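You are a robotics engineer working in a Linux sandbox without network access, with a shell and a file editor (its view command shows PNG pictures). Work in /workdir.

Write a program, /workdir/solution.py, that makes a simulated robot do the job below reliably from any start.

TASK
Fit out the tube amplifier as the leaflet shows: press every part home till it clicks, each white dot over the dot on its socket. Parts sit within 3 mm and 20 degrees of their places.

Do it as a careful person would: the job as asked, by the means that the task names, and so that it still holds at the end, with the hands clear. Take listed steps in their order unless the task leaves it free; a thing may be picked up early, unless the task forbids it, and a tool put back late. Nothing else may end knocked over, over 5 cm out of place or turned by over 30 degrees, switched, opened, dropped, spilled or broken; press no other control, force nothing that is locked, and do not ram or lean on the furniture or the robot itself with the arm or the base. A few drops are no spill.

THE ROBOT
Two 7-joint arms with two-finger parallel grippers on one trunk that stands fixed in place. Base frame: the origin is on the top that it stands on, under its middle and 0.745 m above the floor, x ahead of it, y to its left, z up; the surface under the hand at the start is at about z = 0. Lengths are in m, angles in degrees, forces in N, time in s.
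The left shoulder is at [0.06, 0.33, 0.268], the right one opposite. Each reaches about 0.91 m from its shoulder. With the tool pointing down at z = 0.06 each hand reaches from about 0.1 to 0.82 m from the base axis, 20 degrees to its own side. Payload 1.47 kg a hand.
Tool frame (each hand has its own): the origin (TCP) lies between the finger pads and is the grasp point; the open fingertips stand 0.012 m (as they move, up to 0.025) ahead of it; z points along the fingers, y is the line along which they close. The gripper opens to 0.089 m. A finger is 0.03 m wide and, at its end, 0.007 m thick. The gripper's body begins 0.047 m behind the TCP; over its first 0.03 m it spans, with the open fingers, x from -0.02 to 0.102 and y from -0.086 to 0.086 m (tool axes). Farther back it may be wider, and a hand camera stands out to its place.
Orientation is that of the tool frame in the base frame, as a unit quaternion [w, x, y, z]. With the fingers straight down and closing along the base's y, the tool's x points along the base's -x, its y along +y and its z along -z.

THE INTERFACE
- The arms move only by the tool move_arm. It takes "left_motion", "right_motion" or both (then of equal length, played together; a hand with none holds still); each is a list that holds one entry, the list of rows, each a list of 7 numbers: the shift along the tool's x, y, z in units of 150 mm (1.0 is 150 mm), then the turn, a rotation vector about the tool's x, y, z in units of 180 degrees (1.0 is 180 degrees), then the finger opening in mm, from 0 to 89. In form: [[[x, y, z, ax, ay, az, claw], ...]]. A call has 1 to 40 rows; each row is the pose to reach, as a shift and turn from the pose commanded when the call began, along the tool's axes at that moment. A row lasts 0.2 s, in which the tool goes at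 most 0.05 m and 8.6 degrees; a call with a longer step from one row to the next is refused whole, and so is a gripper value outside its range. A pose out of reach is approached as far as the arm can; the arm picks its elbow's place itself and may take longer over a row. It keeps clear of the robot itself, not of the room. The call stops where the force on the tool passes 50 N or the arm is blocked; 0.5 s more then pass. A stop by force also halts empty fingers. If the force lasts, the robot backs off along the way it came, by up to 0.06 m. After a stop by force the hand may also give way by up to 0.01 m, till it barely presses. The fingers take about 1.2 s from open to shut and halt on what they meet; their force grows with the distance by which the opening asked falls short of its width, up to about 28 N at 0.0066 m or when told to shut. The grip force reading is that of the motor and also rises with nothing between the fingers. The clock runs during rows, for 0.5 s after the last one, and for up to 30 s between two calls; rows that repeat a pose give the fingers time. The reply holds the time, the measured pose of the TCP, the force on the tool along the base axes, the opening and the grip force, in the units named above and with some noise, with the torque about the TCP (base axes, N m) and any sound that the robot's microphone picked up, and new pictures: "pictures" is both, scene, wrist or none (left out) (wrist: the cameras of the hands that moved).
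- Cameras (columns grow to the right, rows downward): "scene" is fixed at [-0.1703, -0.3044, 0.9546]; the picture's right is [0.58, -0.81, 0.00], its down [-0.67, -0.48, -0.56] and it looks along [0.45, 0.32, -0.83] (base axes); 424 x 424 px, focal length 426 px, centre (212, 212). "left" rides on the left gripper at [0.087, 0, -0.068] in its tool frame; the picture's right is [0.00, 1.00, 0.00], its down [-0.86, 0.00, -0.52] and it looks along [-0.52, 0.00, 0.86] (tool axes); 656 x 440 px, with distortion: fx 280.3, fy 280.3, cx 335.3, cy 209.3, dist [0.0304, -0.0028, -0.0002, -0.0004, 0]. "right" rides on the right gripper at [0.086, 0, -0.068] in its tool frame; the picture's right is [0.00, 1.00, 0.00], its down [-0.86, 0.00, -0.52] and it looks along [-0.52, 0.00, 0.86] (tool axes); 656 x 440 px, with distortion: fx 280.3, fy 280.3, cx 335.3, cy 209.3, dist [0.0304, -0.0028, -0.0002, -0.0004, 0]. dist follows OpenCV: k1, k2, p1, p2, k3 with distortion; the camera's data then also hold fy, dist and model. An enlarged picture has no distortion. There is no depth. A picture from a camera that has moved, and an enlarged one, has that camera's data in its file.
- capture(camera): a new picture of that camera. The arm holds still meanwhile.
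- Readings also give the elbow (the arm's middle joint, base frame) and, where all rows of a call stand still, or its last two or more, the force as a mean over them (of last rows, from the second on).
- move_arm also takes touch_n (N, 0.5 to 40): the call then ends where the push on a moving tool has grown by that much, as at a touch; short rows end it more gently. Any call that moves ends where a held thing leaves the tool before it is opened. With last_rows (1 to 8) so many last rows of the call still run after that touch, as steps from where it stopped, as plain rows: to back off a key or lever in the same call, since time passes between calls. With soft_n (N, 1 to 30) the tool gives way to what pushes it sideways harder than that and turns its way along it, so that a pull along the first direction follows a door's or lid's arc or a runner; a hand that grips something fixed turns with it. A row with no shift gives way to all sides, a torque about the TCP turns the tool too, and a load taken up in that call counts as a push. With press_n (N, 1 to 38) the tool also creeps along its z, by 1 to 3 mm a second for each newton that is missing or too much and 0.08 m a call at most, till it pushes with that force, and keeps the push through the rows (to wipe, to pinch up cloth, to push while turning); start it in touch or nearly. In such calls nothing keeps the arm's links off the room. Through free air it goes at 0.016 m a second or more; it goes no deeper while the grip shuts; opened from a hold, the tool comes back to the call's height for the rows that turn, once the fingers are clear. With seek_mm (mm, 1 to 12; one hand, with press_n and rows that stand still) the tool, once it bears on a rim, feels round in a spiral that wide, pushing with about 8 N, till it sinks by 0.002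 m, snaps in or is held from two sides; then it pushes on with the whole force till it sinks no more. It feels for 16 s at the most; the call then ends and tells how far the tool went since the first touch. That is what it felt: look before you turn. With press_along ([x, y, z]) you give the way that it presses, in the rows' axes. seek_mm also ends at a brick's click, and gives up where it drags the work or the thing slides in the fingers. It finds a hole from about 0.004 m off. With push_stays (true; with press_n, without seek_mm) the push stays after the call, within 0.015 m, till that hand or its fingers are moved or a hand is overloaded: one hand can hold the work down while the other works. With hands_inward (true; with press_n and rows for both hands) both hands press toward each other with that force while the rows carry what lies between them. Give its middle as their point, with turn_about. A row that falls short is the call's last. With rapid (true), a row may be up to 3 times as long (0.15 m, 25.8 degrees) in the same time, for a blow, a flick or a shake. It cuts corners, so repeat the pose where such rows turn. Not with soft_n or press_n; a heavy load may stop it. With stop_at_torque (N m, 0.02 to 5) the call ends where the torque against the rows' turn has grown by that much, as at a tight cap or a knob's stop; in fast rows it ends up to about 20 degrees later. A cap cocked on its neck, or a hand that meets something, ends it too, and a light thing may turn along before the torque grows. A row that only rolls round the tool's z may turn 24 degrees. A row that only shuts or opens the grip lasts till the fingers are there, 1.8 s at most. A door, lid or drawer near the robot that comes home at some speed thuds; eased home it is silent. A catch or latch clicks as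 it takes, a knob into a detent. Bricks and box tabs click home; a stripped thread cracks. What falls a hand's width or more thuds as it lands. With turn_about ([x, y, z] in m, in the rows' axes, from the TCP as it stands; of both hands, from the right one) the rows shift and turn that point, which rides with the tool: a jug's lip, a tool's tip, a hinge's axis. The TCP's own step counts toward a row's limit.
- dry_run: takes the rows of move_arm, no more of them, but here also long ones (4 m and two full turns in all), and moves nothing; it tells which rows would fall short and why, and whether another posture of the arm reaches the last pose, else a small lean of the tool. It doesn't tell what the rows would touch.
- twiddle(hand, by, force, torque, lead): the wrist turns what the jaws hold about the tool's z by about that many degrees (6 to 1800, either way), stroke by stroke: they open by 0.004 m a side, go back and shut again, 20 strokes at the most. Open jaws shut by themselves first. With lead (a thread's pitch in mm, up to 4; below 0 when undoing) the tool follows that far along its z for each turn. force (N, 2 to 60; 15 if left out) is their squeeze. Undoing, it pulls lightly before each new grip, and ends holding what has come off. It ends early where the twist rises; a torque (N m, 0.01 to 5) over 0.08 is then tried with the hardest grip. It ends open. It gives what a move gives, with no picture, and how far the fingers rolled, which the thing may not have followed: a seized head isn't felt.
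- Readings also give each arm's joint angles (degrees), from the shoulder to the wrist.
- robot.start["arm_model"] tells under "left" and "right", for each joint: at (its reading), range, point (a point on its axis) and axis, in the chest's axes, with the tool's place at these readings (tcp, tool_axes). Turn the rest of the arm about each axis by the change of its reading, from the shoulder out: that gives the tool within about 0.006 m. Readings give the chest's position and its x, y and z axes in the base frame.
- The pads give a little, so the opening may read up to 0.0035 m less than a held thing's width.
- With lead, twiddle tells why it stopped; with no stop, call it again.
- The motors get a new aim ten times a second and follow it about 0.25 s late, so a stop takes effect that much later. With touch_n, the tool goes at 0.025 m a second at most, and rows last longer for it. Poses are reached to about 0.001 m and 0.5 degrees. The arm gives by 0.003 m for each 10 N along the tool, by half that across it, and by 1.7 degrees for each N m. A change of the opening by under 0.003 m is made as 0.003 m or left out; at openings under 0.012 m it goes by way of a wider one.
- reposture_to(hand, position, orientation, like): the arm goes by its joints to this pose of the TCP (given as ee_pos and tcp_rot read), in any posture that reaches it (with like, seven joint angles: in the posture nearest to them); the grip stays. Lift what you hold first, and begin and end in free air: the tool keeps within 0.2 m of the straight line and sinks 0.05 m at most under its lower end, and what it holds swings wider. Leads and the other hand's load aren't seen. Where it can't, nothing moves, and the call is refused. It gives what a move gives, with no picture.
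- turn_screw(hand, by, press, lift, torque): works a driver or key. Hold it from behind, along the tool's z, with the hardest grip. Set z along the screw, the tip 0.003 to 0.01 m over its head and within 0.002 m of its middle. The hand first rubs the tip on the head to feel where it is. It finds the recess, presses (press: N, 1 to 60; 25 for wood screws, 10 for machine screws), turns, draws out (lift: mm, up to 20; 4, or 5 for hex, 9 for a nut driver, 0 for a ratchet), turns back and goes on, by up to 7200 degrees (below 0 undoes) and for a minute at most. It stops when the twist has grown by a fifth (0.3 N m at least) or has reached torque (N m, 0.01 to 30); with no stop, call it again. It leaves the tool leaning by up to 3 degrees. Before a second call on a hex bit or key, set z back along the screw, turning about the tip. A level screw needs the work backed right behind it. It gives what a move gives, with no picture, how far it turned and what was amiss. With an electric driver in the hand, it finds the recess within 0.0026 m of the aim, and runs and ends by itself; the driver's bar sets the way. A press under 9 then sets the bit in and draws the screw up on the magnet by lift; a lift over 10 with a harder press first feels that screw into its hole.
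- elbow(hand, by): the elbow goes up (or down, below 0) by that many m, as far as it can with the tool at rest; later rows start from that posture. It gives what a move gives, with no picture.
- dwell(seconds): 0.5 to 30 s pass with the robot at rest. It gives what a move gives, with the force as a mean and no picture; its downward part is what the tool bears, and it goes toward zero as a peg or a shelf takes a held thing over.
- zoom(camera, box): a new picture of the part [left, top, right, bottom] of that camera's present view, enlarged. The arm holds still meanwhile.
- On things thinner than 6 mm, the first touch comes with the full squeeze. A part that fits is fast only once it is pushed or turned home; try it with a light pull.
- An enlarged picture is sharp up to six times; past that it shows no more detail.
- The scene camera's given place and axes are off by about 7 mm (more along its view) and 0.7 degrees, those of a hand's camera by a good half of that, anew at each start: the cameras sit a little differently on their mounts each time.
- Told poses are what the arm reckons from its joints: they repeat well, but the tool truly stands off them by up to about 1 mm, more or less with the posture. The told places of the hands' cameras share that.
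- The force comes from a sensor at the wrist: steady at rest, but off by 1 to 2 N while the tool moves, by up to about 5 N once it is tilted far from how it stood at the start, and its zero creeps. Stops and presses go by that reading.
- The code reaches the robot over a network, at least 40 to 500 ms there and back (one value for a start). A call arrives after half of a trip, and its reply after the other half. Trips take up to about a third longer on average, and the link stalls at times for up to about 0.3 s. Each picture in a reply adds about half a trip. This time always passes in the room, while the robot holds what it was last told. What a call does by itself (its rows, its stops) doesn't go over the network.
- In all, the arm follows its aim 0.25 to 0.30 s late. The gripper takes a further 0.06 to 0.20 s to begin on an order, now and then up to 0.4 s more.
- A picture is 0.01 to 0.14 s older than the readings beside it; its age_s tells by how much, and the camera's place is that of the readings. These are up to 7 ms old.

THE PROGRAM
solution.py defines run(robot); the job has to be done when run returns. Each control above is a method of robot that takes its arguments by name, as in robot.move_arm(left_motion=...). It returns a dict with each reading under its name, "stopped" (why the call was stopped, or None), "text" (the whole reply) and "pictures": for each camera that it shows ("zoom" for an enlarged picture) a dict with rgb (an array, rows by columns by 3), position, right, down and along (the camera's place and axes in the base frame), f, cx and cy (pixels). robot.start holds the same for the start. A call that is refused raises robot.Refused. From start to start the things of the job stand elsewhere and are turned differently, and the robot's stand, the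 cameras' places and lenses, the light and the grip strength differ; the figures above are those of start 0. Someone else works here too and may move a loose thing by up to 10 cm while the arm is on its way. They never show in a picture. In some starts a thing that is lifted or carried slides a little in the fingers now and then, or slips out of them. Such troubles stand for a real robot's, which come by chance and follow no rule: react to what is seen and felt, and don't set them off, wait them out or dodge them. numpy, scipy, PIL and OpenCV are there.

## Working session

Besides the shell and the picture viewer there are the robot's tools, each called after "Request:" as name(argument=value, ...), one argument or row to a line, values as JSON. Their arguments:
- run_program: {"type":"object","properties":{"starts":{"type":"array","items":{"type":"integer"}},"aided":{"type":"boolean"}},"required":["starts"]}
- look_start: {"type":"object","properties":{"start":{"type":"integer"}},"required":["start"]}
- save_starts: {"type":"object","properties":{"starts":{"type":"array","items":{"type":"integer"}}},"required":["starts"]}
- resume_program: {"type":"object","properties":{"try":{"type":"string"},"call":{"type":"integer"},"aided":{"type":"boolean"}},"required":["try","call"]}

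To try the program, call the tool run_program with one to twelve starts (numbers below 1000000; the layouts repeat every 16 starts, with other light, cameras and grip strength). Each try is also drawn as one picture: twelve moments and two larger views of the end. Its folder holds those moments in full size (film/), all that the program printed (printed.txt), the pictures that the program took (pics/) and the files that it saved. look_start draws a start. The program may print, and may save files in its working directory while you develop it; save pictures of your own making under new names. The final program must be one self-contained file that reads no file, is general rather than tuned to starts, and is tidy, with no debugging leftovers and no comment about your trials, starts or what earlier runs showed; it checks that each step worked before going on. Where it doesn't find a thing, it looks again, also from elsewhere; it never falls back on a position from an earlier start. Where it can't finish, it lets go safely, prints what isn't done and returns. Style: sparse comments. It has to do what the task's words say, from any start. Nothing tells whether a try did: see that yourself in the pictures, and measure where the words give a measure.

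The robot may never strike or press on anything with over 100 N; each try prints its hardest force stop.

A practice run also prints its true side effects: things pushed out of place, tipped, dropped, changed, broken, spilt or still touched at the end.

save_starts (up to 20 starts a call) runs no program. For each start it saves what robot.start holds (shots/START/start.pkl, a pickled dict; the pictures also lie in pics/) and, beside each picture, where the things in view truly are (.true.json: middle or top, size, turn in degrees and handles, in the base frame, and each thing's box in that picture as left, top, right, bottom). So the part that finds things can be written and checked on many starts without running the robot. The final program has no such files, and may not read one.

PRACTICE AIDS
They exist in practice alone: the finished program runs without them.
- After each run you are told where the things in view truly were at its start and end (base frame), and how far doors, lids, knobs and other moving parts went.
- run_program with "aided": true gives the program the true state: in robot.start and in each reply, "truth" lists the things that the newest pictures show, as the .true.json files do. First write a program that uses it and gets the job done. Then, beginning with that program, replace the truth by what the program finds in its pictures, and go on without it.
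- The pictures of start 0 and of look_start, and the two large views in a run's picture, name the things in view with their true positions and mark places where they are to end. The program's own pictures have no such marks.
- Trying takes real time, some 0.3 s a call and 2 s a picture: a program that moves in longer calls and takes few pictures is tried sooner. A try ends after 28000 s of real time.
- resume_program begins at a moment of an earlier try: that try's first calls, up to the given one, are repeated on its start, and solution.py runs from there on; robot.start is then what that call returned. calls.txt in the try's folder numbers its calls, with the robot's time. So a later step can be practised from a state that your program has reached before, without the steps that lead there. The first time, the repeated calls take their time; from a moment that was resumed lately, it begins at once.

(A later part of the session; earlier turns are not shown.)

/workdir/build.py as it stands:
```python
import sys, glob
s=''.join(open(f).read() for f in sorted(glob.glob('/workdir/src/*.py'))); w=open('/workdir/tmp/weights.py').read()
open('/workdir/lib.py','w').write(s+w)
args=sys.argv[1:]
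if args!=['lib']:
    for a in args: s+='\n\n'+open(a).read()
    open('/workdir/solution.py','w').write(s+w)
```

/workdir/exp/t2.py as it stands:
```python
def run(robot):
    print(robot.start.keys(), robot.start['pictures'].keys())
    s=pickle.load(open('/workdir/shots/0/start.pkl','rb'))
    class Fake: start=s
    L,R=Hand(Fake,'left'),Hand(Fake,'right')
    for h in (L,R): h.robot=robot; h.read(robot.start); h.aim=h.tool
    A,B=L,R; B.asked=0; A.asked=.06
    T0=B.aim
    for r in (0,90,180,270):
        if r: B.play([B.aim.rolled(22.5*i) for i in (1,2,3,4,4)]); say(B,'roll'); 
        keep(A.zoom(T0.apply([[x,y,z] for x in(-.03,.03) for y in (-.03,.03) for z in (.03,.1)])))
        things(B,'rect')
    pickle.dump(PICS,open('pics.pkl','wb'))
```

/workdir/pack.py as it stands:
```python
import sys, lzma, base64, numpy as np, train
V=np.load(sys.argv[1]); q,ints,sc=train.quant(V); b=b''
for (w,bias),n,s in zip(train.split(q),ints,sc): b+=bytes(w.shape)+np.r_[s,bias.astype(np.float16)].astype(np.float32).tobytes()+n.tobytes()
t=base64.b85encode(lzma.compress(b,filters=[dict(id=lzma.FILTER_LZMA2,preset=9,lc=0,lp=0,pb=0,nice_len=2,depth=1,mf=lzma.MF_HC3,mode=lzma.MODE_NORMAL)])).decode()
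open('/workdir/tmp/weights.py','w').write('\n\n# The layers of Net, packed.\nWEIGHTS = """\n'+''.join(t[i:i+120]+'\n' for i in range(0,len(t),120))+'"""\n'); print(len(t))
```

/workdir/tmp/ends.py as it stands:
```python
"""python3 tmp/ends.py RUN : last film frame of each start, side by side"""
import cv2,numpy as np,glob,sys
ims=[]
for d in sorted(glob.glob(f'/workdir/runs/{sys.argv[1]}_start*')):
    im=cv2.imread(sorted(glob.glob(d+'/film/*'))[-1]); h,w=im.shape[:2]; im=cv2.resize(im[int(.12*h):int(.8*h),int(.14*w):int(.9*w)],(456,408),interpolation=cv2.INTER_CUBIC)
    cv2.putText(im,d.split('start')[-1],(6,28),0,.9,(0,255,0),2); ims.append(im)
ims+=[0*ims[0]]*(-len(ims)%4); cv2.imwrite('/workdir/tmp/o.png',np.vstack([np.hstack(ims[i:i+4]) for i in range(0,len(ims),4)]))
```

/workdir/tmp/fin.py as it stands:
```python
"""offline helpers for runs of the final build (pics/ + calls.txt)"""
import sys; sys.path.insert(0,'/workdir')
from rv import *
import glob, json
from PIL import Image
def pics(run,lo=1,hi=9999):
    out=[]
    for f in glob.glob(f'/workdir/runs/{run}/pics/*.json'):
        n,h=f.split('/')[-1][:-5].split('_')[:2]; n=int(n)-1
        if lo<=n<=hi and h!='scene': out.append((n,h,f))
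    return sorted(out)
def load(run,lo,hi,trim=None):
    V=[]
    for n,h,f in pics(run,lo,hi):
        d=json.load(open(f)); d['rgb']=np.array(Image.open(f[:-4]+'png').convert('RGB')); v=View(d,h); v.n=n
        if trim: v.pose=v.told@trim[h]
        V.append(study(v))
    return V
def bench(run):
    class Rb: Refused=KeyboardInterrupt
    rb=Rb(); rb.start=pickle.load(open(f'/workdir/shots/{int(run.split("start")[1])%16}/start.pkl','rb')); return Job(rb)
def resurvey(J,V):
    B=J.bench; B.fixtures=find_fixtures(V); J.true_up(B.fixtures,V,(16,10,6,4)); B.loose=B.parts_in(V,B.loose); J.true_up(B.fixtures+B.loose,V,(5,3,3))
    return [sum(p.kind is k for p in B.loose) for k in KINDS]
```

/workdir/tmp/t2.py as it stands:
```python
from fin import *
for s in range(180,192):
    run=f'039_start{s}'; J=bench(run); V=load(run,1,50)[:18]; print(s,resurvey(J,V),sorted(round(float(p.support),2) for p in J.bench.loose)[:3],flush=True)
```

View /workdir/tmp/o.png

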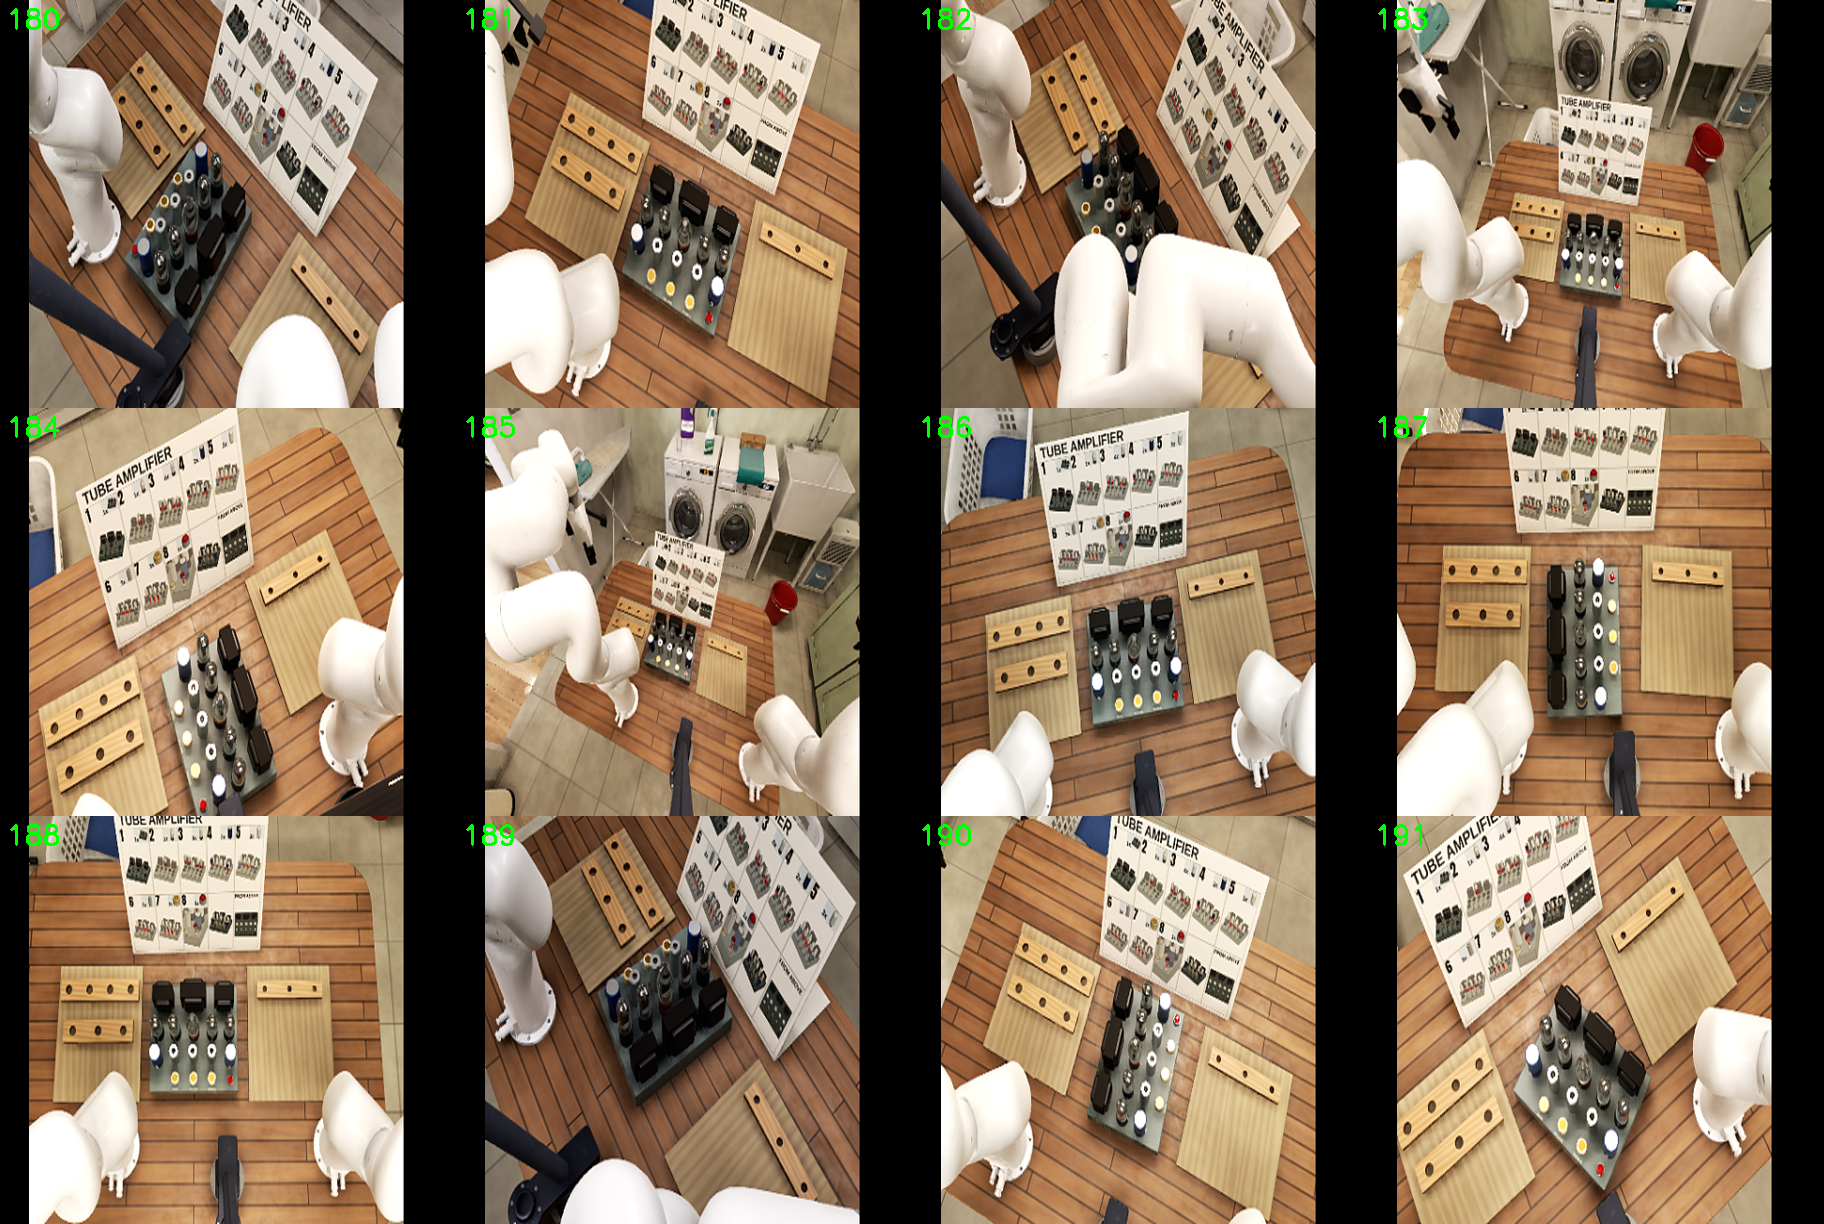

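```bash
cd /workdir; until grep -q "^50000" tmp/net8.log; do sleep 20; done; tail -2 tmp/net8.log
```

```text
Still running in the background as job /tmp/bash_jobs.1000/99f77e630fe4 (pid 12606).
```

```bash
sleep 570; tail -1 /workdir/tmp/net8.log
```

```text
25000 [0.7422 0.1816 0.1485 0.1118] 3351
```

```bash
sleep 570; tail -1 /workdir/tmp/net8.log
```

```text
29000 [0.6925 0.1722 0.1379 0.1105] 3897
```

```bash
sleep 570; tail -1 /workdir/tmp/net8.log
```

```text
33500 [0.6595 0.163  0.1345 0.106 ] 4506
```

```bash
sleep 570; tail -1 /workdir/tmp/net8.log
```

```text
37500 [0.6227 0.1629 0.133  0.1029] 5039
```

```bash
sleep 570; tail -1 /workdir/tmp/net8.log
```

```text
42000 [0.5899 0.1604 0.1278 0.1015] 5644
```

```bash
cd /workdir; tail -5 tmp/net8.log; ls -la tmp/net8*; ps aux | grep -v grep | grep python | head
```

```text
44500 [0.5771 0.1586 0.1245 0.0943] 6001
45000 [0.5726 0.1564 0.1259 0.0915] 6070
45500 [0.5554 0.1549 0.1213 0.0958] 6137
46000 [0.5416 0.1546 0.1219 0.0989] 6207
46500 [0.5393 0.1528 0.1211 0.0957] 6278
-rw-r--r-- 1 agent agent   3813 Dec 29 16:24 tmp/net8.log
-rw-r--r-- 1 agent agent 427784 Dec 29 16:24 tmp/net8.npy
```

```bash
cd /workdir; while pgrep -f "train.py net8" >/dev/null; do sleep 5; done; tail -3 tmp/net8.log
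```

```text
49000 [0.5519 0.1581 0.1263 0.096 ] 6660
49500 [0.5391 0.1568 0.1277 0.0949] 6732
50000 [0.5419 0.1606 0.1269 0.0983] 6800
```

```bash
cd /workdir; export OMP_NUM_THREADS=1; cp tmp/weights.py tmp/weights7.py; python3 pack.py tmp/net8.npy; python3 build.py lib; (timeout 550 python3 tmp/evs.py '03[478]_start*' | tail -8)
```

```text
84085
128 0 2s pilot jewel e3 a22 t0/22
140 12 3s pilot jewel e5 a52 t0/52
144 0 2s pilot jewel e4 a31 t0/31
146 2 2s pilot jewel e4 a29 t0/29
156 12 3s pilot jewel e6 a64 t0/64
miss, off, extra, flipped [0 5 0 2]
```

```bash
cd /workdir; export OMP_NUM_THREADS=1; (timeout 560 python3 tmp/t2.py > tmp/t2_net8.log 2>&1 &) ; timeout 570 python3 tmp/ev34.py '038_start*' look hand > tmp/ev38_net8.log 2>&1; cat tmp/t2_net8.log | tail -15; echo; tail -30 tmp/ev38_net8.log; echo ---; tail -30 tmp/ev38_net7.log
```

```text
180 [1, 4, 2, 3, 3, 3, 1] [0.83, 0.86, 0.87]
181 [1, 4, 2, 3, 3, 3, 1] [0.82, 0.83, 0.85]
182 [1, 4, 2, 3, 3, 3, 1] [0.71, 0.85, 0.87]
183 [1, 4, 2, 3, 3, 3, 1] [0.78, 0.86, 0.87]
184 [1, 4, 2, 3, 3, 3, 1] [0.75, 0.82, 0.88]
185 [1, 4, 2, 3, 3, 3, 1] [0.81, 0.84, 0.88]
186 [1, 4, 2, 3, 3, 3, 1] [0.71, 0.78, 0.83]
187 [1, 4, 2, 3, 3, 3, 1] [0.67, 0.89, 0.9]
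188 [1, 4, 2, 3, 3, 3, 1] [0.72, 0.8, 0.85]
189 [1, 4, 2, 3, 3, 3, 1] [0.72, 0.79, 0.8]
190 [1, 4, 2, 3, 3, 3, 1] [0.73, 0.74, 0.77]
191 [1, 4, 2, 3, 3, 3, 1] [0.86, 0.86, 0.9]

173 949 inspect shield nominal [-1.  -0.8 -0.1  0.8] est [ 0.4 -0.3  2.7  1.4] 0.87 164
173 1008 inspect shield nominal [-0.2  0.5  1.4  0. ] est [-0.5  0.7  2.6  1.1] 0.84 161
175 593 pass_over small tube  sense 0.04 sup 0.62
175 654 pass_over small tube  sense 0.05 sup 0.72
175 782 inspect shield nominal [-0.2 -0.4 -1.6  0.3] est [ 0.3 -0.3  2.6  0.9] 0.94 165
179 295 inspect power tube nominal [ 0.7 -1.5 -1.8  1.2] est [-0.6  0.2 -3.9  1.2] 0.65 300
179 362 inspect power tube nominal [0.8 1.8 1.2 2. ] est [ 0.2  0.2 -2.8  0.6] 0.72 325
179 504 inspect capacitor nominal [ 0.3 -1.8 -1.5  1.6] est [-0.3 -0.6 -3.1  0.6] 0.72 281
179 565 pass_over small tube  sense 0.10 sup 0.60
179 565 pass_over small tube nominal [ 0.9 -0.4  0.8  1.9] est [ 4.9 -0.3 -2.4  0.8] 0.6 12
179 727 pass_over small tube  sense -0.06 sup 0.90
('inspect', 'capacitor') 25 mean [-0.1  0.  -0.8  0.9  4. ] sd [0.3 0.5 1.4 0.3 0.4] max [0.9 1.  3.5 1.8 4.5]
('inspect', 'power tube') 48 mean [-0.1  0.  -1.4  0.6  2.7] sd [0.3 0.3 1.4 0.5 0.1] max [0.8 0.7 4.6 2.2 3. ]
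('inspect', 'rectifier tube') 14 mean [ 0.  -0.  -0.8  0.4  2.1] sd [0.4 0.3 1.1 0.2 0.1] max [0.7 0.6 3.1 0.7 2.2]
('inspect', 'shield') 39 mean [-0.   0.1  1.   0.8  3.5] sd [0.5 0.4 1.3 0.7 0.4] max [1.6 0.8 2.7 3.2 4.2]
('inspect', 'small tube') 36 mean [0.1 0.2 0.4 1.3 2.3] sd [0.7 0.6 1.  0.6 0.5] max [2.1 1.4 2.2 2.9 3. ]
('look', 'capacitor') 25 mean [1.2 1.9 0. ] sd [0.6 1.5 0. ] max [2.8 5.2 0. ]
('look', 'knob') 35 mean [1.  0.3 0. ] sd [0.4 1.  0. ] max [2.3 3.  0. ]
('look', 'pilot jewel') 2 mean [2.4 0.  0. ] sd [0.2 0.  0. ] max [2.6 0.  0. ]
('look', 'power tube') 50 mean [1.4 1.3 0. ] sd [0.7 1.3 0. ] max [3.7 5.1 0. ]
('look', 'rectifier tube') 13 mean [1.4 1.2 0. ] sd [0.6 0.8 0. ] max [3.2 2.6 0. ]
('look', 'shield') 38 mean [1.4 1.4 0. ] sd [0.6 1.2 0. ] max [3.3 4.4 0. ]
('look', 'small tube') 48 mean [1.5 3.1 0. ] sd [0.6 1.9 0. ] max [3.1 7.4 0. ]
('missing', np.False_) 1
('missing', np.True_) 1
('pass_over', 'capacitor') 24 mean [-1.3  0.1 -0.3  1.2  3.9] sd [1.3 0.7 0.6 0.5 0.3] max [4.1 2.  1.5 2.1 4.6]
('pass_over', 'power tube') 38 mean [-0.8  0.5  0.4  1.3  2.5] sd [1.6 1.2 0.9 0.8 0.4] max [4.6 3.  2.9 3.9 3.3]
('pass_over', 'rectifier tube') 16 mean [-0.1 -0.   0.1  1.3  1.9] sd [2.  1.1 1.4 0.7 0.4] max [5.3 2.3 3.8 2.6 2.6]
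('pass_over', 'shield') 37 mean [ 0.5  0.2 -0.5  1.7  3.2] sd [1.2 1.1 1.  1.6 0.6] max [2.7 3.2 4.5 9.2 3.8]
('pass_over', 'small tube') 38 mean [ 1.4  0.1 -0.7  1.4  0.4] sd [1.8 0.7 0.9 0.9 0.4] max [6.1 1.5 3.3 5.2 1.3]
---
172 887 pass_over shield nominal [-2.3  0.5  0.3  1.9] est [-4.9  0.9 -0.2  1.6] 0.38 43
173 677 pass_over small tube  sense 0.03 sup 0.71
173 737 pass_over small tube  sense -0.06 sup 0.70
173 820 pass_over small tube  sense 0.04 sup 0.77
175 532 pass_over small tube  sense 0.06 sup 0.72
175 654 pass_over small tube  sense 0.05 sup 0.71
175 723 inspect shield nominal [-0.6  0.1 -0.4  0.3] est [-0.1 -0.2  2.8  0.2] 0.92 163
175 782 inspect shield nominal [-0.2 -0.4 -1.6  0.3] est [ 0.7 -0.1  2.7  1.1] 0.82 148
179 295 inspect power tube nominal [ 0.7 -1.5 -1.8  1.2] est [-0.1  0.2 -2.7  0.6] 0.65 320
179 504 inspect capacitor nominal [ 0.3 -1.8 -1.5  1.6] est [ 0.1 -0.4 -2.8  0.6] 0.68 307
179 565 pass_over small tube  sense 0.00 sup 0.53
('inspect', 'capacitor') 25 mean [-0.   0.1 -0.4  0.7  3. ] sd [0.3 0.4 1.2 0.3 0.4] max [0.7 0.9 2.8 1.4 3.6]
('inspect', 'power tube') 48 mean [-0.  -0.  -0.7  0.6  2.5] sd [0.3 0.3 1.3 0.3 0.2] max [1.  0.6 3.  1.8 2.8]
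('inspect', 'rectifier tube') 14 mean [ 0.2 -0.  -1.2  0.3  3.1] sd [0.2 0.3 1.3 0.2 0.2] max [0.4 0.7 3.2 0.6 3.3]
('inspect', 'shield') 39 mean [ 0.1 -0.   0.7  0.9  3.7] sd [0.5 0.4 1.3 0.7 0.5] max [1.1 1.  2.8 4.1 4.3]
('inspect', 'small tube') 36 mean [0.  0.1 0.2 1.2 2.7] sd [0.7 0.5 1.1 0.6 0.3] max [2.7 1.6 2.5 3.2 3.4]
('look', 'capacitor') 25 mean [1.3 1.8 0. ] sd [0.6 1.3 0. ] max [3.  4.5 0. ]
('look', 'knob') 34 mean [1.  0.4 0. ] sd [0.4 1.  0. ] max [2.4 3.8 0. ]
('look', 'pilot jewel') 2 mean [2.5 0.  0. ] sd [0.4 0.  0. ] max [2.9 0.  0. ]
('look', 'power tube') 47 mean [1.5 1.4 0. ] sd [0.6 1.3 0. ] max [2.9 5.9 0. ]
('look', 'rectifier tube') 13 mean [1.4 1.4 0. ] sd [0.7 0.9 0. ] max [3.7 3.  0. ]
('look', 'shield') 38 mean [1.5 1.5 0. ] sd [0.6 1.3 0. ] max [2.8 4.6 0. ]
('look', 'small tube') 48 mean [1.4 2.5 0. ] sd [0.5 2.1 0. ] max [3.1 9.5 0. ]
('missing', np.False_) 2
('missing', np.True_) 5
('pass_over', 'capacitor') 24 mean [-1.7  0.5  0.1  1.2  3.7] sd [1.6 0.7 0.7 0.7 0.4] max [5.5 1.9 1.5 2.9 4.1]
('pass_over', 'power tube') 38 mean [-1.3  0.4  0.4  1.3  2.2] sd [1.5 1.1 0.9 0.9 0.4] max [5.6 2.8 2.3 4.2 2.9]
('pass_over', 'rectifier tube') 16 mean [-0.2  0.1  0.5  1.2  2.1] sd [1.7 1.  0.9 0.7 0.3] max [5.5 2.1 1.9 3.3 2.6]
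('pass_over', 'shield') 37 mean [ 0.2  0.2 -0.4  1.7  3.2] sd [1.5 0.9 1.  1.1 0.6] max [4.9 2.6 2.5 4.9 3.8]
('pass_over', 'small tube') 38 mean [ 1.2  0.  -0.7  1.6  0.3] sd [1.8 0.8 0.9 1.2 0.4] max [6.4 2.  2.8 6.7 1. ]
```

```bash
cd /workdir; cat tmp/ev34.py
```

```text
"""python3 tmp/ev34.py RUNGLOB [look] [hand] : perception against the truth of aided runs"""
import sys; sys.path.insert(0,'/workdir'); sys.path.insert(0,'/workdir/tmp')
from rv import *
from raster import layout
from inhand import sequences,true_pose
import glob,collections; np.set_printoptions(precision=1,suppress=True,linewidth=170)
S=collections.defaultdict(list); quiet='q' in sys.argv
for d in sorted(glob.glob('/workdir/runs/'+sys.argv[1])):
    run=d.split('/')[-1]; n=int(run.split('start')[-1]); R=list(recs(run)); lab=layout(n%16)[1]
    if 'look' in sys.argv:
        for a,b in zip(R,R[1:]):
            if why(a)!='look' or why(b)!='look' or b['n']-a['n']>8 or a['fixtures'][0][1][0][0]!=b['fixtures'][0][1][0][0]: continue
            V=[mk(a),mk(b)]; B=Bench([]); B.fixtures=fixtures(b)
            for s,f in zip(B.seats,b['done']): s.filled=f
            for t in B.fixtures[:3]:
                s=replace(t); fit([s],V,(9,5,3,3)); t.pose=s.pose if s.support>.5 else t.pose
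            P=B.parts_in(V); aim=meeting([v.pose.p for v in V],[v.pose.R@turn(X,12)@Z for v in V])
            for t in b['truth']:
                k=[k for k in KINDS if NAMES[k.label-8] in t['name'] and 'board' not in t['name']]; c=np.array(t['centre'])
                if not k or np.linalg.norm(c-aim)>.075 or B.chassis.distance(c*[1,1,0]+Z*.02)<0: continue
                k=k[0]; p=min(P,key=lambda p:np.linalg.norm(p.middle-c),default=None); main=np.linalg.norm(c-aim)<.015
                if not p or np.linalg.norm(p.middle-c)>.015: S['missing',main].append(1); print(run[-3:],b['n'],'MISSING',k.name,t['tilt'],main); continue
                e=1000*np.linalg.norm(p.middle-c); da=abs(p.tilt-t['tilt']); L=[Q for kd,Q in lab if kd is k and np.linalg.norm(Q.apply(Z*k.length/2)-c)<.004]
                flip=bool(L) and angle(L[0].axis,p.pose.axis)>120
                if main: S['look',k.name].append((e,da,flip))
                if p.kind is not k or (e>3.5 and main) or da>15 or flip: print(run[-3:],b['n'],k.name,'as',p.kind.name if p.kind is not k else '','err %.1f tilt %d est %.0f'%(e,t['tilt'],p.tilt),'FLIP'*flip,'sense %.2f sup %.2f'%(sense(p,V),p.support),'main'*int(main))
    if 'hand' in sys.argv:
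        for seq in sequences(R):
            w,name,kind,P,rs=seq
            if not kind.waists: continue
            T=[truth(r,kind,(heldof(r)[1]@P).apply(Z*kind.length/2)) for r in rs]
            flipped=all(t and abs(180-t['tilt']-angle((heldof(r)[1]@P).axis,Z))<20 for r,t in zip(rs,T))
            t=true_pose(seq); V=[mk(r).within(heldof(r)[1]) for r in rs]; e=refind(Thing([kind],P),V); s=sense(e,V)
            if flipped or s<.05*len(V): print(run[-3:],rs[0]['n'],w,kind.name,'FLIPPED'*flipped,'sense %.2f'%s,'sup %.2f'%e.support)
            if flipped or not t: continue
            end=0 if w=='inspect' else 1; d=lambda Q:np.r_[(Q.apply(Z*kind.length*end)-t[0].apply(Z*kind.length*end))*1000,angle(Q.axis,t[0].axis)]
            S[w,kind.name].append(np.r_[d(e.pose),s/len(V)*10])
            if np.abs(d(e.pose)[:3]).max()>(2.5 if w=='inspect' else 4): print(run[-3:],rs[0]['n'],w,kind.name,'nominal',d(P),'est',d(e.pose),round(e.support,2),e.matched)
for k,v in sorted(S.items(),key=str):
    v=np.array(v,float); print(k,len(v),*(() if v.ndim<2 else ('mean',v.mean(0),'sd',v.std(0),'max',np.abs(v).max(0))))
```

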